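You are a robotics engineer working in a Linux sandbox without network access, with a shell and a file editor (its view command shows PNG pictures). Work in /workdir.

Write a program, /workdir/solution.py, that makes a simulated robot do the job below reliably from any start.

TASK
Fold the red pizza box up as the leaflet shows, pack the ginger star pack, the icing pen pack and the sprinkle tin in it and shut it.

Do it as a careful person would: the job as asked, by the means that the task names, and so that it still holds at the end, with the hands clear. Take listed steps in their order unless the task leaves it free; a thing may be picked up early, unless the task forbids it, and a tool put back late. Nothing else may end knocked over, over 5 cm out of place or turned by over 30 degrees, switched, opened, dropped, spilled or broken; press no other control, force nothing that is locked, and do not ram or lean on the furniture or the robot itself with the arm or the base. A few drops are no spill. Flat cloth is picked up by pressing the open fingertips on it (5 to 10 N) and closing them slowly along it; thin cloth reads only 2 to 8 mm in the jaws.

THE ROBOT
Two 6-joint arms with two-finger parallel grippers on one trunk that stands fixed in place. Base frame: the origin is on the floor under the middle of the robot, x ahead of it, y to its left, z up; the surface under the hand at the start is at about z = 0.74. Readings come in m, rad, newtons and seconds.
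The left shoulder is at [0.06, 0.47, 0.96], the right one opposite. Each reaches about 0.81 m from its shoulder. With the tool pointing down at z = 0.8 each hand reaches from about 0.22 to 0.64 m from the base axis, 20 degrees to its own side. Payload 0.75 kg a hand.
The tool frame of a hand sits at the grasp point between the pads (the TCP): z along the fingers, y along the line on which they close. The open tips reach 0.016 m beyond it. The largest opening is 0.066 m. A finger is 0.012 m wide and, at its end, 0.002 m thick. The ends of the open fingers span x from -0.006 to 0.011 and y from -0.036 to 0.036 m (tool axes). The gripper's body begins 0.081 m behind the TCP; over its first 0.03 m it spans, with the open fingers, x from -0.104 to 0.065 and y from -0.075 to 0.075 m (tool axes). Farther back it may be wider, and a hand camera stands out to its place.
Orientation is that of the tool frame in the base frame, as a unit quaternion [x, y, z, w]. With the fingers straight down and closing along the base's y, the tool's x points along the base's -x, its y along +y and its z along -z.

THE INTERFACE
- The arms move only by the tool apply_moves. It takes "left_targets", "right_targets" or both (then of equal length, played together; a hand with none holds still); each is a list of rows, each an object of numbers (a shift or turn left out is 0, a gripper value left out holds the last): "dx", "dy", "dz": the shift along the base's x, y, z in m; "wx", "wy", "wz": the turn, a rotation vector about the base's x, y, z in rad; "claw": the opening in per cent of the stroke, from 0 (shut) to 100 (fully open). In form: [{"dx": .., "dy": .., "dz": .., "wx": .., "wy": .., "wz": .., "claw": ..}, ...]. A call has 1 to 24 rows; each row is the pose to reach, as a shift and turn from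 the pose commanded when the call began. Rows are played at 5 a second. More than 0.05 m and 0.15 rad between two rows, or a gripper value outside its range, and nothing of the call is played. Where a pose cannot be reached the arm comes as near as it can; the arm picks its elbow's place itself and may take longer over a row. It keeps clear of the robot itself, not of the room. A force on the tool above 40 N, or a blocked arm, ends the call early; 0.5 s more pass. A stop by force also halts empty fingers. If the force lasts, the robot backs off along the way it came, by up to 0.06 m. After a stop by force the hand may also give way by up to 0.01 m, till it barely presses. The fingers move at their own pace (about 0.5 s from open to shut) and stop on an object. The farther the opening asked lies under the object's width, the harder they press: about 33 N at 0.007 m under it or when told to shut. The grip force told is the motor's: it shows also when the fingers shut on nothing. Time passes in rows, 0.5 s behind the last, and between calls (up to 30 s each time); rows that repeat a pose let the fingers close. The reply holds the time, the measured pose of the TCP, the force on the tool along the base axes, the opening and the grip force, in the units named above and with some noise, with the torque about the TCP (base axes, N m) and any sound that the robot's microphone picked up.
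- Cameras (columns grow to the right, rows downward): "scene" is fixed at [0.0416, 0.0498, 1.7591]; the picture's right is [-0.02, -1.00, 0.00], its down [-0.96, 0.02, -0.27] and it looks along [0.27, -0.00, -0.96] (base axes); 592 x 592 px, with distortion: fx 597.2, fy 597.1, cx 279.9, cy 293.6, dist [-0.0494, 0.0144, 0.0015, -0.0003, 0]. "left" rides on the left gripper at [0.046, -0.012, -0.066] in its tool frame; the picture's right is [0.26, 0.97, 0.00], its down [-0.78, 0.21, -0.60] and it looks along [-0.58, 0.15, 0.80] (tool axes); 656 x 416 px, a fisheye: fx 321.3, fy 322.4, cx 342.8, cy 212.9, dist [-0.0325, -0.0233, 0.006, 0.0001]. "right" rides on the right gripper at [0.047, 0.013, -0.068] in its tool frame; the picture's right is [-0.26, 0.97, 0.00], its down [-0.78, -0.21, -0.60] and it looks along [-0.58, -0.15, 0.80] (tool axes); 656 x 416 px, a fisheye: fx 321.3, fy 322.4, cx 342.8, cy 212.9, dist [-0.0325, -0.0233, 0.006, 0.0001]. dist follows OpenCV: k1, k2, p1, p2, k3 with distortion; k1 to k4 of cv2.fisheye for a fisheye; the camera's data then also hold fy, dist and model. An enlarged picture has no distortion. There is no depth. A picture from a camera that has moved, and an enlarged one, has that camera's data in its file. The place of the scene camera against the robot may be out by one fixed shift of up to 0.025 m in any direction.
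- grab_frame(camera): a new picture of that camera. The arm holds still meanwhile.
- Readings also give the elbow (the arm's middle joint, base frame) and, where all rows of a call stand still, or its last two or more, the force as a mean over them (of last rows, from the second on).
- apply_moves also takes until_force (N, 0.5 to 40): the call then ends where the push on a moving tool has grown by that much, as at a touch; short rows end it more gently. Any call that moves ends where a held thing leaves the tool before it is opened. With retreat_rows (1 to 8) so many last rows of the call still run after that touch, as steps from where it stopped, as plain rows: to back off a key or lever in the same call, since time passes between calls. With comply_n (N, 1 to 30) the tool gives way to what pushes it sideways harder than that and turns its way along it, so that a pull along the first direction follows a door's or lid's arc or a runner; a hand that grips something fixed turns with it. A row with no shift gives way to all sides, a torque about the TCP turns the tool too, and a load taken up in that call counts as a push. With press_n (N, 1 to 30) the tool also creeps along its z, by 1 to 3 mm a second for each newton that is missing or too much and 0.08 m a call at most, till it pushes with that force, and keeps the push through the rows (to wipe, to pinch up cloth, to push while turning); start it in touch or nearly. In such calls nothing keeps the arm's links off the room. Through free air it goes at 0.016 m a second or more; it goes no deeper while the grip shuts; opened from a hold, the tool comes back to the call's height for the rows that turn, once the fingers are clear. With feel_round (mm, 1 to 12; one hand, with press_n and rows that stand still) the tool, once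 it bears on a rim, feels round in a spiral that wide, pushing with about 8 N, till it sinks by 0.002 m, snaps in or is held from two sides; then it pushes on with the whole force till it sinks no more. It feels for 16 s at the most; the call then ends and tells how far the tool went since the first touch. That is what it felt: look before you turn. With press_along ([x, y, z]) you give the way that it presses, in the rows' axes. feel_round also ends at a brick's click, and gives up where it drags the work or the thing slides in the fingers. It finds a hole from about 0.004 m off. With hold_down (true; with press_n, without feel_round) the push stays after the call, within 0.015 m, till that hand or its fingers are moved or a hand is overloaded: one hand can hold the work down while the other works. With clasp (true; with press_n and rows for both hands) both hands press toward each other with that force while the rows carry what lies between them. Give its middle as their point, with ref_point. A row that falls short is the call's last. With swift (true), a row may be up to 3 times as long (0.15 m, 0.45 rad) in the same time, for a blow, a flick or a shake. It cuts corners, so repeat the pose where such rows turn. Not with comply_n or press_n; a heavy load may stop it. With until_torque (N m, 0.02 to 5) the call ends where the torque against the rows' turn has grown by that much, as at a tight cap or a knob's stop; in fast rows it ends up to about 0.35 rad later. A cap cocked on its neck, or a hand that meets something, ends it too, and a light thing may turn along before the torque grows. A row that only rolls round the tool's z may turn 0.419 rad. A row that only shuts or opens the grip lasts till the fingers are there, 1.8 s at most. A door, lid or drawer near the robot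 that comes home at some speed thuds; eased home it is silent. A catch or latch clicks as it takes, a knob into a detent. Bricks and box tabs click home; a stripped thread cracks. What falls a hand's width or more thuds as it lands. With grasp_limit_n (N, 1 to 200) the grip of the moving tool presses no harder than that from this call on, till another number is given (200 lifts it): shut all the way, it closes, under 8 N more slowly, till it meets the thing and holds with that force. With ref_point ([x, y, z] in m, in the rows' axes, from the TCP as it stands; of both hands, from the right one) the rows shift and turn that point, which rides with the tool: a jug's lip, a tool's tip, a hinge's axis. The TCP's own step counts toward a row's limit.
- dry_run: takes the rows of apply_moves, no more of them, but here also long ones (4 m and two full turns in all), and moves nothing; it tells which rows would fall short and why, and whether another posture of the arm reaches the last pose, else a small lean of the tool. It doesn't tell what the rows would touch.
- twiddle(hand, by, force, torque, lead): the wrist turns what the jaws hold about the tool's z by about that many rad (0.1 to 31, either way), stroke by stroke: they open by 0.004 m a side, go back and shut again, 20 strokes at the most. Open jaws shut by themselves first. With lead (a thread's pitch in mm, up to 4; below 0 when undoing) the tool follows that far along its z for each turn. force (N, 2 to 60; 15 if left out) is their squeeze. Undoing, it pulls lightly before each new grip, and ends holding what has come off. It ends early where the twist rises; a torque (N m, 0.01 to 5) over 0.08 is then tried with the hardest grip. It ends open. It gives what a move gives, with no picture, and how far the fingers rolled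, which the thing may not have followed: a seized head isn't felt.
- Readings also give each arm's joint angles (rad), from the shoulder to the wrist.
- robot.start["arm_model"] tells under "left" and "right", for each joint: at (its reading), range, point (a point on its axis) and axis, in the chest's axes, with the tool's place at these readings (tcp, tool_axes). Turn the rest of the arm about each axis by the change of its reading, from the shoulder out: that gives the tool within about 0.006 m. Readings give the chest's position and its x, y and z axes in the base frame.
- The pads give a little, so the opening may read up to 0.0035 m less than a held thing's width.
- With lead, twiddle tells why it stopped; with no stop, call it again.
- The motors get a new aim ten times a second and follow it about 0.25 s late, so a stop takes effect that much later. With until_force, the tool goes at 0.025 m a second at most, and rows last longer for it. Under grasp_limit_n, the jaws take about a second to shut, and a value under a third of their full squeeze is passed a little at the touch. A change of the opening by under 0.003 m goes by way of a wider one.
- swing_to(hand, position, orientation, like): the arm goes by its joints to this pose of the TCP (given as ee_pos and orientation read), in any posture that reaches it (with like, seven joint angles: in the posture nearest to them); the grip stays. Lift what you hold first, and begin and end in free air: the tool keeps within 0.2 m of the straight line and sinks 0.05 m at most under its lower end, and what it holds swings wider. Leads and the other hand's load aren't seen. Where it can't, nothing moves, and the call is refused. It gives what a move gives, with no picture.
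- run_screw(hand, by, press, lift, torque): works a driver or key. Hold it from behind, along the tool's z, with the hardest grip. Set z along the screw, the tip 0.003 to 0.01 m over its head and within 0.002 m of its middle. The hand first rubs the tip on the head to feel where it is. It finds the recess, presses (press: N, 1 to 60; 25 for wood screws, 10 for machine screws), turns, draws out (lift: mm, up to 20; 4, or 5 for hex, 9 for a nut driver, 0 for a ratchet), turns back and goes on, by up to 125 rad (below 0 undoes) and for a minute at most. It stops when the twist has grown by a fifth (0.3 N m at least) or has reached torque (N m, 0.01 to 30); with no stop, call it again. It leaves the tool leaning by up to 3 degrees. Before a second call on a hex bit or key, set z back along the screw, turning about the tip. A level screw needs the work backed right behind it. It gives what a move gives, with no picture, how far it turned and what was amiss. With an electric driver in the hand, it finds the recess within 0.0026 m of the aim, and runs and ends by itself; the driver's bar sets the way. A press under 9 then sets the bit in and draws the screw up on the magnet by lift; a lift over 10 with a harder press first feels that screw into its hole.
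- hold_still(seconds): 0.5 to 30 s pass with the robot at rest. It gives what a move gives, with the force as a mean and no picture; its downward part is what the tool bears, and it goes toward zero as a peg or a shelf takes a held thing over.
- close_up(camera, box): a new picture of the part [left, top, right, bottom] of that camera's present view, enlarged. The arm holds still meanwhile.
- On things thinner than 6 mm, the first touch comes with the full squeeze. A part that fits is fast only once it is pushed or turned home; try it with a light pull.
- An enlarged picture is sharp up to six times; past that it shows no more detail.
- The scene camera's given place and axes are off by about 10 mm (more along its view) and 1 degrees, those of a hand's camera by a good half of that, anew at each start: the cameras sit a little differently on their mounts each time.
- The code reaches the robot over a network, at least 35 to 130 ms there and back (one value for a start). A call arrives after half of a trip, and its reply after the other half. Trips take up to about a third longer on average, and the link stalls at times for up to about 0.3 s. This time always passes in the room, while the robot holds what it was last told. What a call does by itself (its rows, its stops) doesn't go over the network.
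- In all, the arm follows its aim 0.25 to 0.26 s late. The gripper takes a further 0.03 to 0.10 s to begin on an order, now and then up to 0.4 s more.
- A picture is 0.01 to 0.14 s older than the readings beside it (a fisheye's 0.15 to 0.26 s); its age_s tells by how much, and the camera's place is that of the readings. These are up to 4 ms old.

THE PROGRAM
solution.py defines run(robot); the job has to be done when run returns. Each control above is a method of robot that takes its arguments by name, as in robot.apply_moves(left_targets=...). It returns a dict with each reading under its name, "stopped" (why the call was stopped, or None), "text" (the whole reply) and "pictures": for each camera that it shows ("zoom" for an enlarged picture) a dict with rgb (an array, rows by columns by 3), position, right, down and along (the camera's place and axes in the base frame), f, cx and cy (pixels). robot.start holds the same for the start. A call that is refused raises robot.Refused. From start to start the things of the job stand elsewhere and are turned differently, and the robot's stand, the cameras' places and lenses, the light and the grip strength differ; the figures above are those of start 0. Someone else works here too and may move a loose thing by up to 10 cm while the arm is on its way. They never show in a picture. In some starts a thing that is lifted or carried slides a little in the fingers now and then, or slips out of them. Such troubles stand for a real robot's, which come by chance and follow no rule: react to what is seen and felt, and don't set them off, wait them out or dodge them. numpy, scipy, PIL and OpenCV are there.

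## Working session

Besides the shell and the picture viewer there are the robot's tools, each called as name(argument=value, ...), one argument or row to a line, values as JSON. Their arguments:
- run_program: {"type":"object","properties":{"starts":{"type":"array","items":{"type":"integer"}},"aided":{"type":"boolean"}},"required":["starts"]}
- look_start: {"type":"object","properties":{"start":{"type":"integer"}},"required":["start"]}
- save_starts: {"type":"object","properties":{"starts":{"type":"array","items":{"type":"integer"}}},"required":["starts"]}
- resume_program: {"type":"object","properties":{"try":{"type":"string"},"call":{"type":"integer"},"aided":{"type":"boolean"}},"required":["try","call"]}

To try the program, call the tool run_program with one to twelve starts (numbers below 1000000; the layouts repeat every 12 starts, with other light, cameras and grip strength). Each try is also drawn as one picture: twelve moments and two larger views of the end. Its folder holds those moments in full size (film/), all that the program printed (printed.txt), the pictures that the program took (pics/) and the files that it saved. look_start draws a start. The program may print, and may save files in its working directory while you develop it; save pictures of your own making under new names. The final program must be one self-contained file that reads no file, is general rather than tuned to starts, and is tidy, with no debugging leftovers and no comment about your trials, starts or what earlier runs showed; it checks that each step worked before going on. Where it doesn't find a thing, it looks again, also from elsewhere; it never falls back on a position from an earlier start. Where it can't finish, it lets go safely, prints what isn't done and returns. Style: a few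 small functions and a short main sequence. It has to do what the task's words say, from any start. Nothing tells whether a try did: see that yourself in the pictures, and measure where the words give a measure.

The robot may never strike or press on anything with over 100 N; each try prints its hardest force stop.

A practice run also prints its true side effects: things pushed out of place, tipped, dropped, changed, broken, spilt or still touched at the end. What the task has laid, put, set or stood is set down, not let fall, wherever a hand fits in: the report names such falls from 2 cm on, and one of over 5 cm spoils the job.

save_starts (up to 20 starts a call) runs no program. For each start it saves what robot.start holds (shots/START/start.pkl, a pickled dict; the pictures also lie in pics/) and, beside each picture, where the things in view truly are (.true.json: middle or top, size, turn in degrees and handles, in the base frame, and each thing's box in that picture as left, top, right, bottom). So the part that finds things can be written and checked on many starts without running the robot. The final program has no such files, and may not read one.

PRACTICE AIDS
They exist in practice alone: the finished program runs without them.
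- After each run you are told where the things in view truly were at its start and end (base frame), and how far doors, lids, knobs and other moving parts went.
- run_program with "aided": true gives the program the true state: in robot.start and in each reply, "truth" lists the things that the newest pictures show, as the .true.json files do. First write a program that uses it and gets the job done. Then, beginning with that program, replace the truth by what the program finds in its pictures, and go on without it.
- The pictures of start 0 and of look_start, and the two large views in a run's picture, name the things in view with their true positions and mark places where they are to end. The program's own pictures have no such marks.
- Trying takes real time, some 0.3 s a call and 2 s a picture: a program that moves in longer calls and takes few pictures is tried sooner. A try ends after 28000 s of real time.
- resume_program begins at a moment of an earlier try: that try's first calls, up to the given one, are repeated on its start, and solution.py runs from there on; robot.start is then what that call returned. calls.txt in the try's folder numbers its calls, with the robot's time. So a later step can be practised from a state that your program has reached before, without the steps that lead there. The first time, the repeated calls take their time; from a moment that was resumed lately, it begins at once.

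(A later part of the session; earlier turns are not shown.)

```bash
cd /workdir; cat parts/a_head.py parts/b_arm.py parts/c_box.py
```

```text
"""Fold the red pizza box, pack the three things into it and shut it."""
import re
from contextlib import suppress
from dataclasses import dataclass, field, replace
from itertools import cycle, islice, product

import cv2
import numpy as np
from scipy.spatial.transform import Rotation

TABLE, CARD, JAWS = 0.74, 0.003, 0.066
EX, EY, EZ = np.eye(3)
NOWHERE = np.zeros((0, 3))


class Failed(Exception):
    """A step could not be done."""


def vec(*values):
    return np.array(values, float)


def mm(*values):
    return vec(*values) / 1000


def unit(v):
    return v / np.linalg.norm(v, axis=-1, keepdims=True)


def rotation(v):
    return cv2.Rodrigues(np.asarray(v, float))[0]


def turn(axis, degrees):
    return rotation(axis * np.radians(degrees))


def rotvec(matrix):
    return Rotation.from_matrix(matrix).as_rotvec()


def axes(z, y):
    """The orientation with this z axis whose y axis is as near to y as can be."""
    z = unit(z)
    y = unit(y - z * (y @ z))
    return np.stack([np.cross(y, z), y, z], 1)


# ---------------------------------------------------------------- the arms

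UPPER_ARM, FOREARM, HAND = vec(0.05955, 0, 0.3), 0.3, 0.2
JOINT_LOW, JOINT_HIGH = vec(-2.0, -1.2, 0.5, -2.4, 0.2, -3.0), vec(2.0, 1.17, 2.8, 2.4, 2.1, 3.0)
JOINT_SLACK = vec(5.3, 11, 8.5, 3, 3, 4.7) / 1000
JOINT_STIFFNESS = vec(100, 240, 240, 30, 70, 15)
TIP, GAZE = mm(3.7, 0, 17), vec(-0.4, 0, 0.92)
BODY = np.array([[(-25, -78, -111), (25, 78, -81)], [(-110, -27, -130), (25, 27, -81)],
                 [(25, -35, -111), (68, 35, -60)], [(-35, -35, -240), (35, 35, -111)],
                 [(-25, -27, -81), (25, 27, -50)], [(-13, -15, -50), (16, 15, -18)]]) / 1000
CORNERS = np.mgrid[:2, :2, :2].reshape(3, -1).T
LATTICE = np.mgrid[:4, :4, :4].reshape(3, -1).T / 3


def forward(q):
    """TCP, tool axes and joint axes (points, directions), from the shoulder."""
    base = rotation(EZ * q[0])
    elbow = base @ rotation(EY * q[1]) @ UPPER_ARM
    fore = base @ rotation(EY * (q[1] + q[2]))
    wrist = elbow + FOREARM * fore[:, 2]
    rolled = fore @ rotation(EZ * q[3])
    tool = rolled @ rotation(EY * q[4]) @ rotation(EZ * q[5])
    points = np.array([EZ * 0, EZ * 0, elbow, wrist, wrist, wrist])
    directions = np.array([EZ, base[:, 1], base[:, 1], fore[:, 2], rolled[:, 1], tool[:, 2]])
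    return wrist + HAND * tool[:, 2], tool, points, directions


def inverse(tcp, tool):
    """Joint angles for a TCP pose given from the shoulder, or None."""
    wrist, upper = tcp - HAND * tool[:, 2], np.linalg.norm(UPPER_ARM)
    cosine = (wrist @ wrist - upper ** 2 - FOREARM ** 2) / (2 * upper * FOREARM)
    if abs(cosine) >= 1:
        return None
    bend, crook = np.arccos(cosine), np.arctan2(UPPER_ARM[0], UPPER_ARM[2])
    swing = np.arctan2(wrist[1], wrist[0])
    lift = np.arctan2(np.hypot(*wrist[:2]), wrist[2]) - np.arctan2(FOREARM * np.sin(bend), upper + FOREARM * cosine)
    rest = (rotation(EZ * swing) @ rotation(EY * (lift + bend))).T @ tool
    return vec(swing, lift - crook, bend + crook, np.arctan2(rest[1, 2], rest[0, 2]),
               np.arccos(np.clip(rest[2, 2], -1, 1)), np.arctan2(rest[2, 1], -rest[2, 0]))


@dataclass
class Aim:
    """A pose of the hand: `point` is the fingertip on the tool's +y or -y side (finger = 1, -1)
    or the middle between the tips (0), and `push` is the force to exert there."""
    point: np.ndarray
    tool: np.ndarray
    gap: float = JAWS
    finger: int = 0
    push: np.ndarray = field(default_factory=lambda: np.zeros(3))
    squeeze: float = 0.0
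    rows: int = 1

    def tip(self, finger=0):
        return self.point + self.tool[:, 1] * (finger - self.finger) * self.gap / 2

    def blocks(self):
        """The hand without its fingertips, as blocks along the tool's axes from the middle between the tips."""
        blocks = BODY - TIP
        blocks[-2:, :, 1] += vec(-0.5, 0.5) * self.gap
        return blocks

    def hull(self, spread=CORNERS):
        low, high = self.blocks()[:, :, None].transpose(1, 0, 2, 3)
        return self.tip() + (low + (high - low) * spread).reshape(-1, 3) @ self.tool.T

    def distance(self, points):
        low, high = self.blocks()[:, :, None].transpose(1, 0, 2, 3)
        local = (points - self.tip()) @ self.tool
        return np.maximum(low - local, local - high).max(-1).min(initial=1)

    def shifted(self, by, **changes):
        return replace(self, point=self.point + by, **changes)


def between(start, end):
    """The aims, one a row, that lead from one aim to another. The jaws go in steps of over 3 mm."""
    point, twist = start.tip(end.finger), rotvec(end.tool @ start.tool.T)
    need = max(np.linalg.norm(end.point - point) / 0.025, np.linalg.norm(twist) / 0.09)
    rows = max(end.rows, int(np.ceil(need + np.linalg.norm(end.push - start.push) / 12)))
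    steps = max(int(abs(end.gap - end.squeeze - start.gap + start.squeeze) / 0.0033), 1)
    times = np.arange(1, rows + 1) / rows
    return [Aim(point + (end.point - point) * t, rotation(twist * t) @ start.tool,
                start.gap + (end.gap - start.gap) * jaws, end.finger, start.push + (end.push - start.push) * t,
                start.squeeze + (end.squeeze - start.squeeze) * jaws)
            for t, jaws in zip(times, np.round(times * steps) / steps)]


class Arm:
    """One arm with its camera. `error` holds the joints' offsets and the shifts and turns of
    the shoulder and of the camera's mount."""

    def __init__(self, robot, name):
        self.robot, self.name, self.side = robot, name, 1 if name == "left" else -1
        self.shoulder = vec(0.06, 0.47 * self.side, 0.96)
        self.error, self.mask, self.table = np.zeros(18), None, None
        self.other, self.watching, self.clicks = None, False, 0
        self.reading, picture = robot.start, robot.start["pictures"][name]
        tcp, tool = self.read_pose()
        self.mount = tool.T @ (picture["position"] - tcp), tool.T @ picture_axes(picture)
        self.restart()

    def read_pose(self):
        return vec(*self.reading[self.name + "_ee_pos"]), \
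            Rotation.from_quat(self.reading[self.name + "_orientation"]).as_matrix()

    def read_joints(self):
        tcp, tool = self.read_pose()
        q = inverse(tcp - self.shoulder, tool)
        if q is None:
            q = vec(*self.reading[self.name + "_joint angles"])[[0, 1, 3, 4, 5, 6]]
            q[[0, 3, 5]] *= -self.side
        return q

    def gap(self):
        return self.reading[self.name + "_grip_width"]

    def grip(self):
        return self.reading[self.name + "_gripper_force"]

    def true_pose(self, q, error=None):
        error = self.error if error is None else error
        tcp, tool = forward(q + error[:6])[:2]
        lean = rotation(error[9:12])
        return self.shoulder + error[6:9] + lean @ tcp, lean @ tool

    def camera(self, q, error=None):
        error = self.error if error is None else error
        tcp, tool = self.true_pose(q, error)
        return tcp + tool @ (self.mount[0] + error[12:15]), tool @ rotation(error[15:]) @ self.mount[1]

    def now(self):
        tcp, tool = self.true_pose(self.read_joints())
        return Aim(tcp + tool @ TIP, tool, min(self.gap(), JAWS))

    def joints(self, aim):
        """The joint readings at which the hand truly is at this aim, or None."""
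        back = rotation(-self.error[9:12])
        q = inverse(back @ (aim.tip() - aim.tool @ TIP - self.shoulder - self.error[6:9]), back @ aim.tool)
        return None if q is None else q - self.error[:6]

    def comfort(self, *aims, avoid=NOWHERE, floor=-9):
        """How well the aims keep off the joints' ends, the table, the robot's plate and the points
        to avoid (1 is ample). The reckoning ends once it is below `floor`."""
        worst, last = 1.2, None
        for aim in aims:
            q = self.joints(aim)
            if q is None or last is not None and np.abs(q - last).max() > 2:
                return -9
            worst, last = min(worst, np.min([q - JOINT_LOW, JOINT_HIGH - q]) / 0.3), q
        for aim in aims:
            if worst < floor:
                break
            hull = aim.hull()
            plate = np.maximum(hull[:, 0] - 0.19, hull[:, 2] - 0.84).min()
            worst = min(worst, min(hull[:, 2].min() - TABLE, plate, aim.distance(avoid)) / 0.015)
        return worst

    def restart(self):
        """Take the measured pose as the aim, as the robot does after a stop."""
        self.aim, self.q, self.lead = self.now(), self.read_joints(), np.zeros(6)
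        self.command = self.command_for(self.aim)

    def command_for(self, aim):
        """The pose to command: ahead of the joints by their friction and their give under weight and push."""
        tcp, _, points, directions = forward(self.q)
        torque = np.cross(directions, aim.point - self.shoulder - points) @ aim.push
        for place, weight, joints in ((points[2], 7.5, 2), (points[3], 5.8, 3), (tcp, 1.4, 6)):
            torque[:joints] += weight * np.cross(directions, place - points)[:joints, 2]
        tcp, tool = forward(self.q + self.lead + torque / JOINT_STIFFNESS)[:2]
        return tcp + self.shoulder, tool

    def advance(self, aim):
        q = self.joints(aim)
        if q is None:
            raise Failed(f"the {self.name} arm cannot reach {aim.point.round(3)}")
        self.lead = np.clip(self.lead + 6 * (q - self.q), -JOINT_SLACK, JOINT_SLACK)
        self.aim, self.q = aim, q
        self.command = self.command_for(aim)

    def move(self, *aims, press=0, **options):
        """Pass through the aims, pressing down with this force. False if the robot stopped on the way
        for another reason than that something slid from the jaws."""
        if press:
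            options.update(press_n=press, press_along=[0, 0, -1])
        path = [step for start, end in zip((self.aim,) + aims, aims) for step in between(start, end)]
        while path:
            rows, (start, start_tool) = [], self.command
            for aim in path[:24]:
                self.advance(aim)
                (tcp, tool), claw = self.command, np.clip(100 * (aim.gap - aim.squeeze) / JAWS, 0, 100)
                values = [*(tcp - start), *rotvec(tool @ start_tool.T), claw]
                rows.append(dict(zip(("dx", "dy", "dz", "wx", "wy", "wz", "claw"), map(float, values))))
            try:
                self.reading = self.robot.apply_moves(**{self.name + "_targets": rows}, **options)
            except self.robot.Refused:
                self.reading = self.robot.hold_still(seconds=0.5)
                self.restart()
                return False
            self.clicks += str(self.reading.get("heard")).count("click")
            slip = re.search(r"row (\d+).*left the tool", self.reading["stopped"] or "")
            if slip: NOTE(("slip", slip[1], len(rows)))
            if self.reading["stopped"] and not slip:
                self.other.reading = self.reading
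                self.other.restart()
            if self.reading["stopped"] or any("out of reach" in key for key in self.reading):
                self.restart()
                if not slip:
                    return False
            path = path[int(slip[1]) if slip else 24:]
            if slip and path:
                path = between(self.aim, path[0]) + path[1:]
        return True

    def settle(self, aim, tolerance=0.001):
        """Go to an aim in free air and trim away what the soft joints leave over. False if something is in the way."""
        trimmed = np.zeros(6)
        for _ in range(5):
            if not self.move(aim):
                return False
            miss, off = np.clip(self.q - self.read_joints(), -0.04, 0.04), np.linalg.norm(self.now().point - aim.tip())
            self.trim(aim, miss)
            trimmed += miss
            if off < tolerance and np.abs(miss).max() < 6 * tolerance:
                break
            self.lead = np.where(np.abs(miss) > 0.001, np.sign(miss) * JOINT_SLACK, self.lead)
        if off > tolerance + 0.003:
            self.trim(aim, -np.clip(trimmed, -0.06, 0.06))
        return off <= tolerance + 0.003

    def trim(self, aim, miss):
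        self.q = self.q - miss
        self.command = self.command_for(aim)

    def insist(self, aim, most):
        """Push harder, up to this force, till the hand has got to the aim."""
        way, force = unit(aim.push), np.linalg.norm(aim.push)
        while self.move(replace(aim, push=way * force, rows=3)):
            lag = (aim.tip() - self.now().point) @ way
            NOTE("insist %.0f" % force)
            if lag < 0.0015 or force >= most:
                return True
            force = min(force + np.clip(1200 * lag, 2, 6), most)
        return False

    def make_room(self, aim):
        """Park the other hand if it watches from too near to this aim."""
        if self.other.watching and self.other.aim.distance(aim.hull(LATTICE)) < 0.1:
            self.other.park()

    def travel(self, aim, height, tolerance=0.001):
        """Go to the aim by the joints, with the whole hand at least at this height on the way."""
        def raised(a):
            lowest = min(a.hull()[:, 2].min(), a.tip(1)[2], a.tip(-1)[2])
            lifted = a.shifted(EZ * max(height - lowest, 0), push=EZ * 0, rows=1)
            inward = (self.shoulder - a.point) * vec(1, 1, 0)
            drawn = (lifted.shifted(inward * part) for part in np.arange(0, 0.3, 0.015))
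            return next((b for b in drawn if self.joints(b) is not None), lifted)

        self.watching = False
        self.make_room(aim)
        start, end = raised(self.aim), raised(aim)
        first, last = self.joints(start), self.joints(end)
        if first is None or last is None:
            raise Failed(f"the {self.name} arm finds no way to {aim.point.round(3)}")
        count, way = int(np.abs(last - first).max() / 0.15) + 1, [start]
        for t in np.arange(1, count) / count:
            tcp, tool = self.true_pose(first + (last - first) * t)
            way.append(raised(replace(end, point=tcp + tool @ TIP, tool=tool, finger=0)))
        return self.move(*way, end) and self.settle(aim, tolerance)

    def visit(self, aims, height, tolerance):
        """Travel to the first of the aims that is in easy reach."""
        aim = next((aim for aim in aims if self.comfort(aim) > 0.3), None)
        return aim is not None and self.travel(aim, height, tolerance)

    def park(self, height=TABLE + 0.15):
        aim = Aim(vec(0.3, 0.4 * self.side, 0.98), axes(-EZ, EY))
        if np.linalg.norm(self.aim.tip() - aim.point) > 0.02:
            self.travel(aim, height, 0.05)

    def stances(self, target, leans):
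        """Orientations of the tool that lean away from the shoulder by these angles, the least first."""
        out = unit((target - self.shoulder) * vec(1, 1, 0))
        for lean in leans:
            for heading in (0, -45, 45) if lean else (0,):
                pointing = turn(turn(EZ, heading) @ np.cross(out, EZ), lean) @ -EZ
                yield from (axes(pointing, turn(EZ, roll) @ out) for roll in range(0, 360, 45))

    def gaze(self, eye, target, jaws):
        """The aim that has the camera at the eye and the target just beyond the fingertips."""
        tool = axes(target - eye, jaws) @ axes(GAZE, EY).T
        return Aim(eye + tool @ (TIP - self.mount[0]), tool)

    def look(self):
        """A new view. The joints creep at rest, so their angles are taken from the picture's own data."""
        picture = self.robot.grab_frame(camera=self.name)["pictures"][self.name]
        tool = picture_axes(picture) @ self.mount[1].T
        q = inverse(picture["position"] - tool @ self.mount[0] - self.shoulder, tool)
        return View(picture, self, self.read_joints() if q is None else q)


def choose(*groups, avoid=NOWHERE):
    """The first of the options (arm, aims, ...) that is quite comfortable, or else the best.
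    A later group of options counts only if all before it are cramped."""
    best, most = None, -0.5
    for group in groups:
        for option in group if most < 0.4 else ():
            comfort = option[0].comfort(*option[1], avoid=avoid, floor=most)
            if comfort > most + 0.05:
                best, most = option, comfort
            if most >= 0.8:
                break
    NOTE(("c", round(most, 1)))
    if best is None:
        raise Failed("the hands cannot get there")
    return best


# ---------------------------------------------------------------- the box
# Blank coordinates in mm: x across the box, y toward its front wall, the origin in the middle of its floor.

class Panel:
    """A convex piece of card that turns about a crease of its parent."""

    def __init__(self, parent, corners, pivot=(0, 0), axis=(0, 0)):
        self.parent, self.pivot, self.axis = parent, mm(*pivot, 0), vec(*axis, 0)
        self.corners = np.array([mm(x, y, 0) for x, y in corners])
        sides = np.roll(self.corners, -1, 0) - self.corners
        outward = unit(np.cross(sides, EZ))
        outward *= np.sign(outward[0] @ (self.corners[0] - self.corners.mean(0)))
        self.planes = np.vstack([EZ, -EZ, outward])
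        self.offsets = np.r_[CARD / 2, CARD / 2, (outward * self.corners).sum(1)]
        rim = [(corner + side * (i + 0.5) / count, out) for corner, side, out in zip(self.corners, sides, outward)
               for count in [int(np.linalg.norm(side) / 0.004)] for i in range(count)]
        self.rim, self.rim_normals = np.array(rim).transpose(1, 0, 2)
        self.outline = (self.corners[:, None] + sides[:, None] * np.arange(4)[:, None] / 4).reshape(-1, 3)

    def covers(self, points):
        return (points @ self.planes.T < self.offsets).all(1)

    def mark_cuts(self, panels):
        """Tell the cut rims, which are brown, from the creases, which are red like the faces."""
        self.cut = ~np.any([panel.covers(self.rim + self.rim_normals * 0.0004) for panel in panels], 0)
        self.red = (self.rim_normals @ self.planes.T > 0.999).T @ (self.cut - 0.5) <= 0


def cut_blank():
    def across(*half):
        return list(half) + [(-x, y) for x, y in half[::-1]]

    panels = {
        "floor": Panel(None, across((81.5, 86.6), (81.5, -86.5))),
        "front": Panel("floor", across((83, 139.5), (83, 94), (81.5, 86.6)), (0, 86.6), (1, 0)),
        "top": Panel("front", across((78.6, 146.6), (79, 139.5)), (0, 139.5), (1, 0)),
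        "inner": Panel("top", across((75.2, 196.3), (78.6, 146.6)), (0, 146.6), (1, 0)),
        "back": Panel("floor", across((81.5, -86.5), (81.5, -139.5)), (0, -86.5), (-1, 0)),
        "lid": Panel("back", across((77.3, -139.5), (77.3, -302.7)), (0, -139.5), (-1, 0)),
        "flap": Panel("lid", across((72, -302.7), (60, -347)), (0, -302.7), (-1, 0))}
    for s in (1, -1):
        def own(*corners):
            return [(s * x, y) for x, y in corners]

        side = ("side", s)
        panels[side] = Panel("floor", own((81.5, 83.2), (134.7, 83.2), (134.7, -83.2), (81.5, -83.2)),
                             (81.5 * s, 0), (0, -s))
        for e in (1, -1):
            ear = own((84.3, 83.2 * e), (84.3, 142.3 * e), (122.5, 142.3 * e), (132.8, 122 * e), (132.8, 83.2 * e))
            panels["ear", s, e] = Panel(side, ear, (0, 83.2 * e), (e, 0))
        wing = own((77.3, -146.5), (85, -148.5), (94.5, -155), (101.5, -162.5), (112, -178.5), (121.3, -195),
                   (121.3, -277.5), (77.3, -296))
        panels["wing", s] = Panel("lid", wing, (77.3 * s, 0), (0, -s))
        panels["tab", s] = Panel("inner", own((27, 196.3), (30, 199.6), (60.7, 199.6), (63.3, 196.3)))
    for panel in panels.values():
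        panel.mark_cuts(panels.values())
    return panels


PANELS = cut_blank()


@dataclass
class Box:
    """Where the floor lies (x, y, yaw) and how far each crease is folded (degrees)."""
    pose: np.ndarray
    angles: dict = field(default_factory=dict)

    def frames(self):
        """For each panel, the turn and shift from blank coordinates to the base frame."""
        out = {"floor": (rotation(EZ * self.pose[2]), vec(*self.pose[:2], TABLE + CARD / 2))}
        for name, panel in list(PANELS.items())[1:]:
            spin, shift = out[panel.parent]
            fold = turn(panel.axis, self.angles.get(name, 0))
            out[name] = spin @ fold, shift + spin @ (panel.pivot - fold @ panel.pivot)
        return out

    def bent(self, angles):
        return Box(self.pose, {**self.angles, **angles})

    def corners(self):
        return np.vstack([PANELS[name].corners @ spin.T + shift for name, (spin, shift) in self.frames().items()])

    def rims(self):
        """Points on the rims of the panels that stand up from the table."""
        points = np.vstack([PANELS[name].rim[::3] @ spin.T + shift for name, (spin, shift) in self.frames().items()])
        return points[points[:, 2] > TABLE + 0.01]

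    def way(self, x, y, z=0):
        return rotation(EZ * self.pose[2]) @ vec(x, y, z)

    def at(self, x, y, z=0):
        """The point x, y mm from the floor's middle and z mm over the table."""
        return vec(*self.pose[:2], TABLE) + self.way(x, y, z) / 1000

    def plan(self, points):
        """The blank coordinates (x, y) of points of the base frame."""
        return 1000 * (points[..., :2] - self.pose[:2]) @ rotation(EZ * self.pose[2])[:2, :2]

    def ground(self, point):
        """The height of the table or the box's floor under the point."""
        return TABLE + CARD * (np.abs(self.plan(point)).max() < 85)


def cast(frames, eye, points):
    """For the rays from the eye through the points: the first panel met (-1 for none) and whether on a red face."""
    nearest, which, face = np.full(len(points), np.inf), np.full(len(points), -1), np.zeros(len(points), bool)
    for index, (name, panel) in enumerate(PANELS.items()):
        spin, shift = frames[name]
        planes = panel.planes @ spin.T
        rate = (points - eye) @ planes.T + 1e-12
        reach = (panel.offsets - planes @ (eye - shift)) / rate
        entries = np.where(rate < 0, reach, -np.inf)
        entry = entries.max(1)
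        hit = (entry < np.where(rate > 0, reach, np.inf).min(1)) & (entry > 0) & (entry < nearest)
        nearest[hit], which[hit], face[hit] = entry[hit], index, panel.red[entries.argmax(1)[hit]]
    return which, face
```

```bash
cd /workdir; ls runs | tail -30; for d in runs/058_*; do echo $d; grep -a 'tucked\|shut\|blocked\|ajar' $d/log.txt | cut -c1-220; done; for d in runs/058_*; do echo $d; grep -a 'lies' $d/log.txt | cut -c1-100; done
```

```text
057_start111
057_start112
057_start114
057_start44
057_start68
057_start98
058_start101
058_start102
058_start113
058_start114
058_start115
058_start118
058_start119
058_start68
058_start80
058_start92
058_start98
058_start99
059_start120
059_start121
059_start122
059_start123
059_start124
059_start125
059_start126
059_start127
059_start128
059_start129
059_start130
059_start131
runs/058_start101
     ajar back=90 lid=53 | r [ -1 -71  60] e[-3  2 -3] w52 G0 F[-3 -4  6] (90 56 63: -4 12) (90 57 63: 25 2) (90 58 101: 26 1) (90 61 107: 26 1) (90 67 112: 26 0) (90 73 112: 27 0) (90 80 106: 24 1) (90 80 105: 24 1)
     tucked lid=80 flap=105 | l [ 3 61 72] e[2 1 2] w32 G2 F[1 1 3]
     shut lid=90 flap=90 | l [ 1 73 56] e[-1  4  0] w26 G0 F[-2  0 13] => #65 t2629 q0.82 400 73 1 back=84 lid=95 | T ear--=90 back=88 lid=93 flap=87 | err [2 3 0] ear--=6 ear-+=-4 back=-4 front=4 top=-7 ear+-=4 flap=-17
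     ajar  | r [ -4 -70  53] e[ -6  -3 -11] w51 G0 F[ 0 -2 -3] (88 91 89: -101 -21) (88 91 89: -76 2) (88 91 89: -60 -15) (88 91 89: -52 -16) (88 91 89: -38 -14) (88 91 89: -21 -12) (88 91 89: -4 -7) (88 91 89: -4 -7)
     tucked  | l [ 0 57 71] e[-1 -3  1] w30 G0 F[2 0 3]
     shut  | l [ 0 72 56] e[-2  3  0] w26 G1 F[-3  0 17] => #66 t2734 q0.83 401 78 1 back=84 lid=96 | T back=88 lid=93 | err [2 3 0] ear--=6 back=-4 front=4 top=-7 ear+-=5 flap=-16
     ajar flap=90 | r [ -4 -69  53] e[ -5  -2 -10] w51 G0 F[ 0 -2 -3] (88 91 89: -103 -23) (88 91 89: -76 -3) (88 91 89: -61 -17) (88 91 89: -54 -18) (88 91 89: -38 -17) (88 91 89: -22 -14) (88 91 89: -5 -9) (88 91 89: -
     tucked  | l [ 0 55 70] e[-2 -4  0] w31 G0 F[0 0 3]
     shut  | l [ 0 70 56] e[-2  1  0] w27 G1 F[-3 -1 16] => #67 t2844 q0.70 401 84 0 back=84 lid=95 | T back=88 lid=94 flap=86 | err [2 3 0] ear--=5 back=-4 front=4 top=-7 ear+-=5 flap=-16
runs/058_start102
     ajar back=90 lid=50 | r [  3 -75  61] e[ 0  3 -2] w52 G1 F[-3 -5  5] (90 52 71: 0 2) (90 56 71: 21 1) (89 58 108: 26 -0) (88 60 116: 30 -0) (88 67 117: 29 -1) (87 74 118: 29 -1) (87 82 114: 26 -1) (88 82 114: 26 -1)
     tucked back=88 lid=82 flap=114 | l [ 5 54 71] e[ 1 -1  1] w31 G2 F[ 1 -1  2]
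     shut lid=92 flap=88 | l [ 2 66 56] e[-1  2  0] w26 G0 F[ 1 -1 16] => #62 t2438 q0.74 403 78 1 back=89 lid=100 | T back=88 lid=92 | err [ 3 -3  0] ear-+=-4 ear--=5 inner=5 top=-14 lid=7 ear+-=4 flap=-12
runs/058_start113
     ajar back=90 lid=51 | r [  1 -75  60] e[-1  0 -4] w52 G1 F[-2 -4  6] (90 55 65: -5 8) (90 58 65: 21 2) (89 61 104: 21 2) (88 63 111: 27 1) (85 71 111: 27 1) (86 76 111: 27 1) (87 83 104: 23 1) (87 83 104: 23 1)
     tucked ear--=89 back=87 lid=83 flap=104 | l [ 4 60 70] e[0 1 0] w31 G1 F[1 1 3]
     shut lid=92 flap=88 | l [ 4 70 57] e[0 2 1] w26 G0 F[-1 -2 18] => #58 t2352 q0.81 398 67 1 back=86 lid=90 | T back=88 lid=92 | err [1 2 0] ear--=7 front=6 top=-10 ear+-=6 flap=-17
runs/058_start114
     ajar back=90 lid=52 | r [  1 -70  63] e[-1  2 -1] w52 G1 F[-3 -5  6] (90 53 74: 0 7) (90 54 74: 27 2) (90 55 106: 29 -0) (90 58 116: 31 -1) (90 64 118: 30 -1) (90 71 118: 29 -1) (90 79 115: 26 -1) (90 79 114: 26 -1)
     tucked lid=79 flap=114 | l [ 3 56 72] e[ 0 -2  2] w31 G1 F[2 0 4]
     shut lid=90 flap=90 | l [ 2 68 56] e[-2  2  0] w26 G0 F[ 0 -3 15] => #65 t2493 q0.74 400 79 2 back=90 lid=89 | T back=88 lid=91 | err [ 3 -4  1] top=-13 ear+-=5 inner=5 flap=-9
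runs/058_start115
     ajar back=90 lid=50 | r [  0 -72  62] e[-1  1 -1] w51 G1 F[-3 -4  5] (90 53 69: -1 6) (90 54 70: 28 1) (90 55 105: 29 -0) (90 58 113: 30 -1) (90 64 116: 30 -1) (90 71 118: 30 -1) (90 78 112: 26 -1) (90 78 112: 26 -1
     tucked lid=78 flap=112 | l [ 1 57 73] e[ 0 -3  3] w32 G2 F[1 1 4]
     shut lid=90 flap=90 | l [ 0 69 56] e[-2  0  0] w27 G1 F[-1 -1 13] => #66 t2551 q0.75 400 67 1 back=86 lid=93 | T back=88 lid=91 | err  wing-=4 inner=4 top=-8 flap=-17
runs/058_start118
     ajar back=90 lid=52 | r [  1 -74  61] e[ 0  1 -2] w52 G2 F[-2 -5  5] (90 55 65: -6 8) (90 57 65: 21 1) (89 60 105: 21 -1) (88 64 111: 25 -1) (87 70 113: 25 -1) (87 76 112: 27 -1) (87 83 106: 24 -1) (87 83 106: 24 -1
     tucked back=87 lid=83 flap=106 | l [ 2 57 71] e[ 1 -2  1] w31 G2 F[ 2 -1  3]
     shut ear--=90 ear+-=90 lid=92 flap=88 | l [ 0 68 57] e[-1  0  1] w26 G0 F[-2  0 16] => #60 t2170 q0.80 401 63 1 back=89 lid=112 | T back=88 lid=92 | err [ 0 -4  1] ear-+=-4 ear--=6 top=-9 ear+-=7 lid=20 flap=-19
runs/058_start119
     ajar back=90 lid=53 | r [ -1 -72  60] e[-3  1 -3] w51 G1 F[-3 -5  5] (90 57 73: -13 10) (90 57 73: 22 4) (89 60 102: 21 0) (88 62 110: 25 -0) (88 66 112: 30 -0) (88 73 115: 29 0) (88 80 110: 26 -0) (88 80 109: 26 -0
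     tucked lid=80 flap=109 | l [ 3 57 72] e[ 0 -2  2] w31 G2 F[0 0 2]
     shut lid=90 flap=90 | l [ 1 69 55] e[-2  1 -1] w26 G1 F[-1 -2 14] => #71 t2626 q0.86 398 76 1 back=85 lid=94 | T back=88 lid=91 | err  front=4 top=-9 ear-+=-4 ear--=4 flap=-17
runs/058_start68
     ajar back=90 lid=55 | r [ -3 -70  59] e[-3  2 -5] w51 G0 F[-3 -3  5] [c 0.6] (90 57 66: -9 10) (90 58 67: 23 3) (90 58 104: 24 0) (90 60 115: 31 0) (90 64 117: 31 0) (90 71 118: 30 0) (90 79 112: 26 0) (90 79 112: 2
     tucked lid=79 flap=112 | l [ 0 58 70] e[ 1 -2  0] w32 G2 F[0 0 3]
     shut lid=90 flap=91 | l [-1 69 55] e[ 0  1 -1] w27 G1 F[ 0  0 14] => #85 t3040 q0.87 465 0 -2 back=86 lid=90 | T back=88 lid=91 | err  ear-+=-6 top=6 inner=-5 flap=-22
runs/058_start80
runs/058_start92
     ajar back=90 lid=57 | r [ -4 -70  58] e[-2  2 -6] w51 G1 F[-3 -4  4] [c 0.6] (90 59 67: -17 16) (90 59 67: 18 9) (90 60 91: 13 1) (89 63 107: 19 0) (89 68 113: 20 0) (89 71 112: 28 0) (89 78 108: 26 0) (89 78 108: 2
     tucked lid=78 flap=108 | l [-2 59 76] e[ 2 -2  6] w32 G1 F[1 1 3]
     shut lid=90 flap=91 | l [-6 71 56] e[-2  2  0] w26 G0 F[-4  4 12] => #92 t3316 q0.81 467 -3 -2 back=87 lid=89 | T back=88 lid=91 | err [-3  1  1] side-=4 inner=-4 flap=-20
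runs/058_start98
     ajar back=90 lid=53 | r [  0 -71  60] e[-1  2 -3] w52 G1 F[-2 -5  6] (90 56 65: -6 11) (90 56 65: 25 2) (89 59 101: 25 1) (89 62 108: 26 0) (89 68 112: 27 0) (90 72 116: 28 -1) (90 79 110: 25 -0) (90 79 110: 25 -0)
     tucked lid=79 flap=110 | l [ 2 59 71] e[ 0 -1  1] w32 G2 F[1 1 3]
     shut lid=90 flap=90 | l [ 0 71 56] e[-2  2  0] w26 G1 F[-2  0 17] => #62 t2293 q0.76 398 70 2 back=86 lid=89 | T back=88 ear+-=90 lid=92 | err  front=4 top=-11 ear--=5 ear+-=7 flap=-22
runs/058_start99
     ajar back=90 lid=52 | r [  0 -74  61] e[-2  0 -3] w52 G1 F[-3 -4  6] (90 54 71: -4 7) (90 55 71: 27 2) (90 57 104: 27 1) (88 61 110: 28 1) (86 69 110: 28 1) (86 76 110: 27 0) (87 83 105: 24 0) (87 83 105: 24 0)
     tucked ear--=90 back=87 ear+-=90 lid=83 flap=105 | l [ 2 58 71] e[ 0 -1  1] w31 G1 F[0 0 3]
     shut lid=92 flap=88 | l [-1 70 57] e[-2  2  1] w26 G0 F[ 0 -1 11] => #62 t2182 q0.79 402 75 0 back=90 lid=99 | T back=88 lid=92 | err [ 2 -2  0] ear-+=-4 top=-10 ear--=7 ear+-=7 lid=6 flap=-16
runs/058_start101
 #47 err(2 -1 -1) [saw 0.312] [lies 101 225 255 364]
 #49 err(2 -0 -1) [saw 0.441] [lies 98 223 250 358]
 #51 err(2 -0 -0) [saw 0.734] [lies -59 57 -4 49]
 #53 err(1 -0 0) [saw 0.704] [lies -58 57 13 65]
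 #55 err(2 -0 -1) [saw 0.48] [lies -125 -9 268 340]
 #57 err(1 -0 0) [saw 0.422] [lies -56 54 -42 -3]
 #59 err(0 1 0) [saw 0.383] [lies -56 54 -24 15]
 #61 err(-0 -1 0) [saw 0.496] [lies 93 139 170 216]
 #63 err(1 -0 0) [saw 0.571] [lies -22 24 -74 -28]lift_lid
runs/058_start102
 #44 err(1 -1 -1) [saw 0.358] [lies 149 256 197 321]
 #46 err(1 -1 0) [saw 1.02] [lies -56 60 -6 47]
 #48 err(1 -1 0) [saw 0.903] [lies -56 60 12 64]
 #50 err(0 -1 0) [saw 0.428] [lies 2 116 184 273]
 #52 err(0 -1 0) [saw 0.44] [lies 1 114 182 272]
 #54 err(1 -1 -0) [saw 0.716] [lies -56 55 -43 -3]
 #56 err(1 -1 0) [saw 0.405] [lies -55 55 -24 15]
 #58 err(-1 -1 0) [saw 0.335] [lies -87 -41 183 229]
 #60 err(1 -0 0) [saw 0.662] [lies -23 23 -77 -31]lift_lid [c 0.3]
runs/058_start113
 #41 err(1 -0 -1) [saw 0.304] [lies 97 220 248 357]
 #43 err(1 0 -0) [saw 0.744] [lies -56 59 -5 47]
 #45 err(1 -0 -0) [saw 0.979] [lies -57 59 10 63]
 #47 err(1 1 -1) [saw 0.485] [lies -131 -14 261 333]
 #49 err(0 0 -1) [saw 0.442] [lies -55 55 -43 -5]
 #52 err(1 0 -0) [saw 0.483] [lies -53 57 -23 16]
 #54 err(-0 -1 0) [saw 0.692] [lies 95 141 174 220]
 #56 err(2 0 0) [saw 0.743] [lies -25 21 -77 -31]lift_lid
runs/058_start114
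 #45 err(0 -1 -0) [saw 0.446] [lies 153 260 199 323]
 #47 err(1 -1 0) [saw 0.843] [lies -59 57 -4 49]
 #49 err(1 -1 0) [saw 0.822] [lies -58 58 10 64]
 #51 err(-0 -1 0) [saw 0.343] [lies 6 120 187 277]
 #53 err(-1 -1 -0) [saw 0.168] [lies 3 116 184 276]
 #55 err(-1 -1 1) [saw 0.401] [lies 4 117 181 273]
 #57 err(1 -2 -0) [saw 0.677] [lies -55 56 -48 -8]
 #59 err(0 -1 0) [saw 0.578] [lies -56 54 -24 14]
 #61 err(-2 -1 0) [saw 0.187] [lies -83 -37 183 229]
 #63 err(2 -1 0) [saw 0.504] [lies -22 24 -75 -29]lift_lid [c 0.4]
runs/058_start115
 #44 err(-0 -1 -0) [saw 0.31] [lies 250 330 131 256]
 #46 err(0 -2 -1) [saw 0.34] [lies 204 286 136 261]
 #48 err(1 -1 0) [saw 0.39] [lies 163 238 150 273] [c 0.2]
 #50 err(0 -1 1) [saw 0.923] [lies -58 58 -6 47]
 #52 err(1 -1 -0) [saw 0.911] [lies -57 58 14 66]
 #54 err(0 -1 0) [saw 0.556] [lies 77 166 161 275]
 #56 err(0 -1 -0) [saw 0.589] [lies -56 54 -42 -3]
 #58 err(-0 -1 0) [saw 0.498] [lies -56 54 -21 17]
 #60 err(-1 -2 0) [saw 0.282] [lies -47 -1 183 229]
 #62 err(-1 -1 0) [saw 0.28] [lies -42 4 182 228]
 #64 err(2 -1 0) [saw 0.399] [lies -23 23 -79 -33]lift_lid [c 0.7]
runs/058_start118
 #41 err(-1 -1 0) [saw 0.925] [lies 79 198 138 202]
 #43 err(0 -1 0) [saw 0.981] [lies -57 58 -2 50]
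 #46 err(1 -1 0) [saw 0.66] [lies -57 58 8 60]
 #48 err(1 -1 0) [saw 1.36] [lies -58 58 13 66]
 #50 err(-1 -2 1) [saw 0.244] [lies -9 32 143 254]
 #52 err(-0 -1 -0) [saw 0.368] [lies -55 55 -42 -3]
 #54 err(0 -1 -0) [saw 0.505] [lies -54 56 -23 15]
 #56 err(-2 -1 0) [saw 0.762] [lies -102 -56 139 185]
 #58 err(2 -1 0) [saw 0.459] [lies -24 22 -79 -33]lift_lid
runs/058_start119
 #55 err(1 -0 -0) [saw 1.02] [lies 100 223 128 238]
 #57 err(2 -0 0) [saw 1.28] [lies -55 60 -5 47]
 #59 err(2 0 0) [saw 1.31] [lies -56 59 16 68]
 #61 err(0 -1 -1) [saw 0.388] [lies -76 -4 147 264]
 #63 err(1 -0 -0) [saw 0.972] [lies -56 54 -44 -5]
 #65 err(1 -1 0) [saw 1.04] [lies -55 55 -24 15]
 #67 err(2 -0 0) [saw 0.357] [lies -154 -108 189 235]
 #69 err(2 0 0) [saw 0.432] [lies -24 22 -74 -28]lift_lid [c 0.3]
runs/058_start68
 #59 err(-4 1 1) [saw 0.519] [lies 165 282 47 101]
 #61 err(-3 1 1) [saw 0.429] [lies 131 247 18 72]
 #64 err(0 1 0) [saw 0.78] [lies 111 231 -43 20] [c 0.5]
 #67 err(-0 0 -0) [saw 0.935] [lies -57 59 -10 44]
 #69 err(-1 -0 1) [saw 1.15] [lies -57 58 3 55]
 #72 err(-0 -0 1) [saw 1.03] [lies -57 59 14 67]
 #74 err(1 1 -2) [saw 0.654] [lies 163 205 -146 -35] [c 0.7]
 #76 err(-1 -0 -0) [saw 0.636] [lies -54 57 -48 -6]
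 #78 err(-0 -0 1) [saw 0.445] [lies -53 57 -24 15]
 #80 err(-2 2 0) [saw 0.317] [lies 223 269 -132 -86]
 #82 err(-1 -1 0) [saw 0.263] [lies -21 24 -81 -35] [goal 0.465 -0.00304 0]carry_box => #83 t2855 q0
runs/058_start80
runs/058_start92
 #65 err(-2 1 1) [saw 0.285] [lies 169 285 44 100]
 #67 err(-1 2 1) [saw 0.41] [lies 136 252 15 70]
 #70 err(1 2 0) [saw 0.663] [lies 113 232 -43 20] [c 0.6]
 #73 err(0 0 -0) [saw 0.835] [lies -58 57 -6 46]
 #75 err(-1 0 -0) [saw 0.872] [lies -61 54 -1 51]
 #78 err(-0 0 1) [saw 0.994] [lies -61 55 11 63]
 #80 err(0 2 -1) [saw 0.41] [lies 161 205 -144 -32]
 #82 err(-0 -0 0) [saw 0.636] [lies -59 52 -46 -7]
 #84 err(-1 -0 1) [saw 0.532] [lies -62 49 -27 13]
 #86 err(-1 1 0) [saw 0.631] #87 err(-1 1 0) [saw 0.646] [lies 223 269 -65 -20] [c 0.5]
 #89 err(-0 0 0) [saw 0.748] [lies -23 22 -80 -34] [goal 0.467 -0.00431 0]carry_box => #90 t3130 q0.
runs/058_start98
 #43 err(-0 0 0) [saw 0.287] [lies 118 188 121 243]
 #45 err(1 0 0) [saw 0.893] [lies -61 55 -7 48]
 #48 err(2 -0 -0) [saw 0.875] [lies -61 55 9 62]
 #50 err(0 1 1) [saw 0.419] [lies 44 85 134 245]
 #52 err(0 0 -0) [saw 0.717] [lies -59 52 -45 -5]
 #54 err(1 1 -0) [saw 0.501] [lies -59 51 -24 14]
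 #56 err(-1 -1 0) [saw 0.286] [lies -44 2 159 205]
 #58 err(2 0 0) [saw 0.433] [lies -24 22 -73 -27]
 #60 err(2 0 0) [saw 0.741] [lies -24 22 -77 -31]lift_lid
runs/058_start99
 #41 err(1 -0 -1) [saw 0.72] [lies 95 220 144 249]
 #43 err(-0 -0 -0) [saw 0.617] #44 err(-0 -0 -1) [saw 0.71] [lies 101 221 65 182] [c 0.7]
 #46 err(1 -1 0) [saw 0.969] [lies -58 58 -3 51]
 #48 err(1 0 -0) [saw 1.2] [lies -57 58 7 59]
 #50 err(1 -1 0) [saw 1] [lies -56 59 15 68]
 #52 err(1 0 -0) [saw 0.537] [lies -40 75 199 283]
 #54 err(-0 0 -0) [saw 0.584] [lies -58 53 -45 -5]
 #56 err(1 -0 0) [saw 0.635] [lies -56 54 -23 15]
 #58 err(-1 -0 0) [saw 0.617] [lies -128 -83 174 219]
 #60 err(2 0 0) [saw 0.739] [lies -23 23 -78 -32]lift_lid [c 0.4]
```

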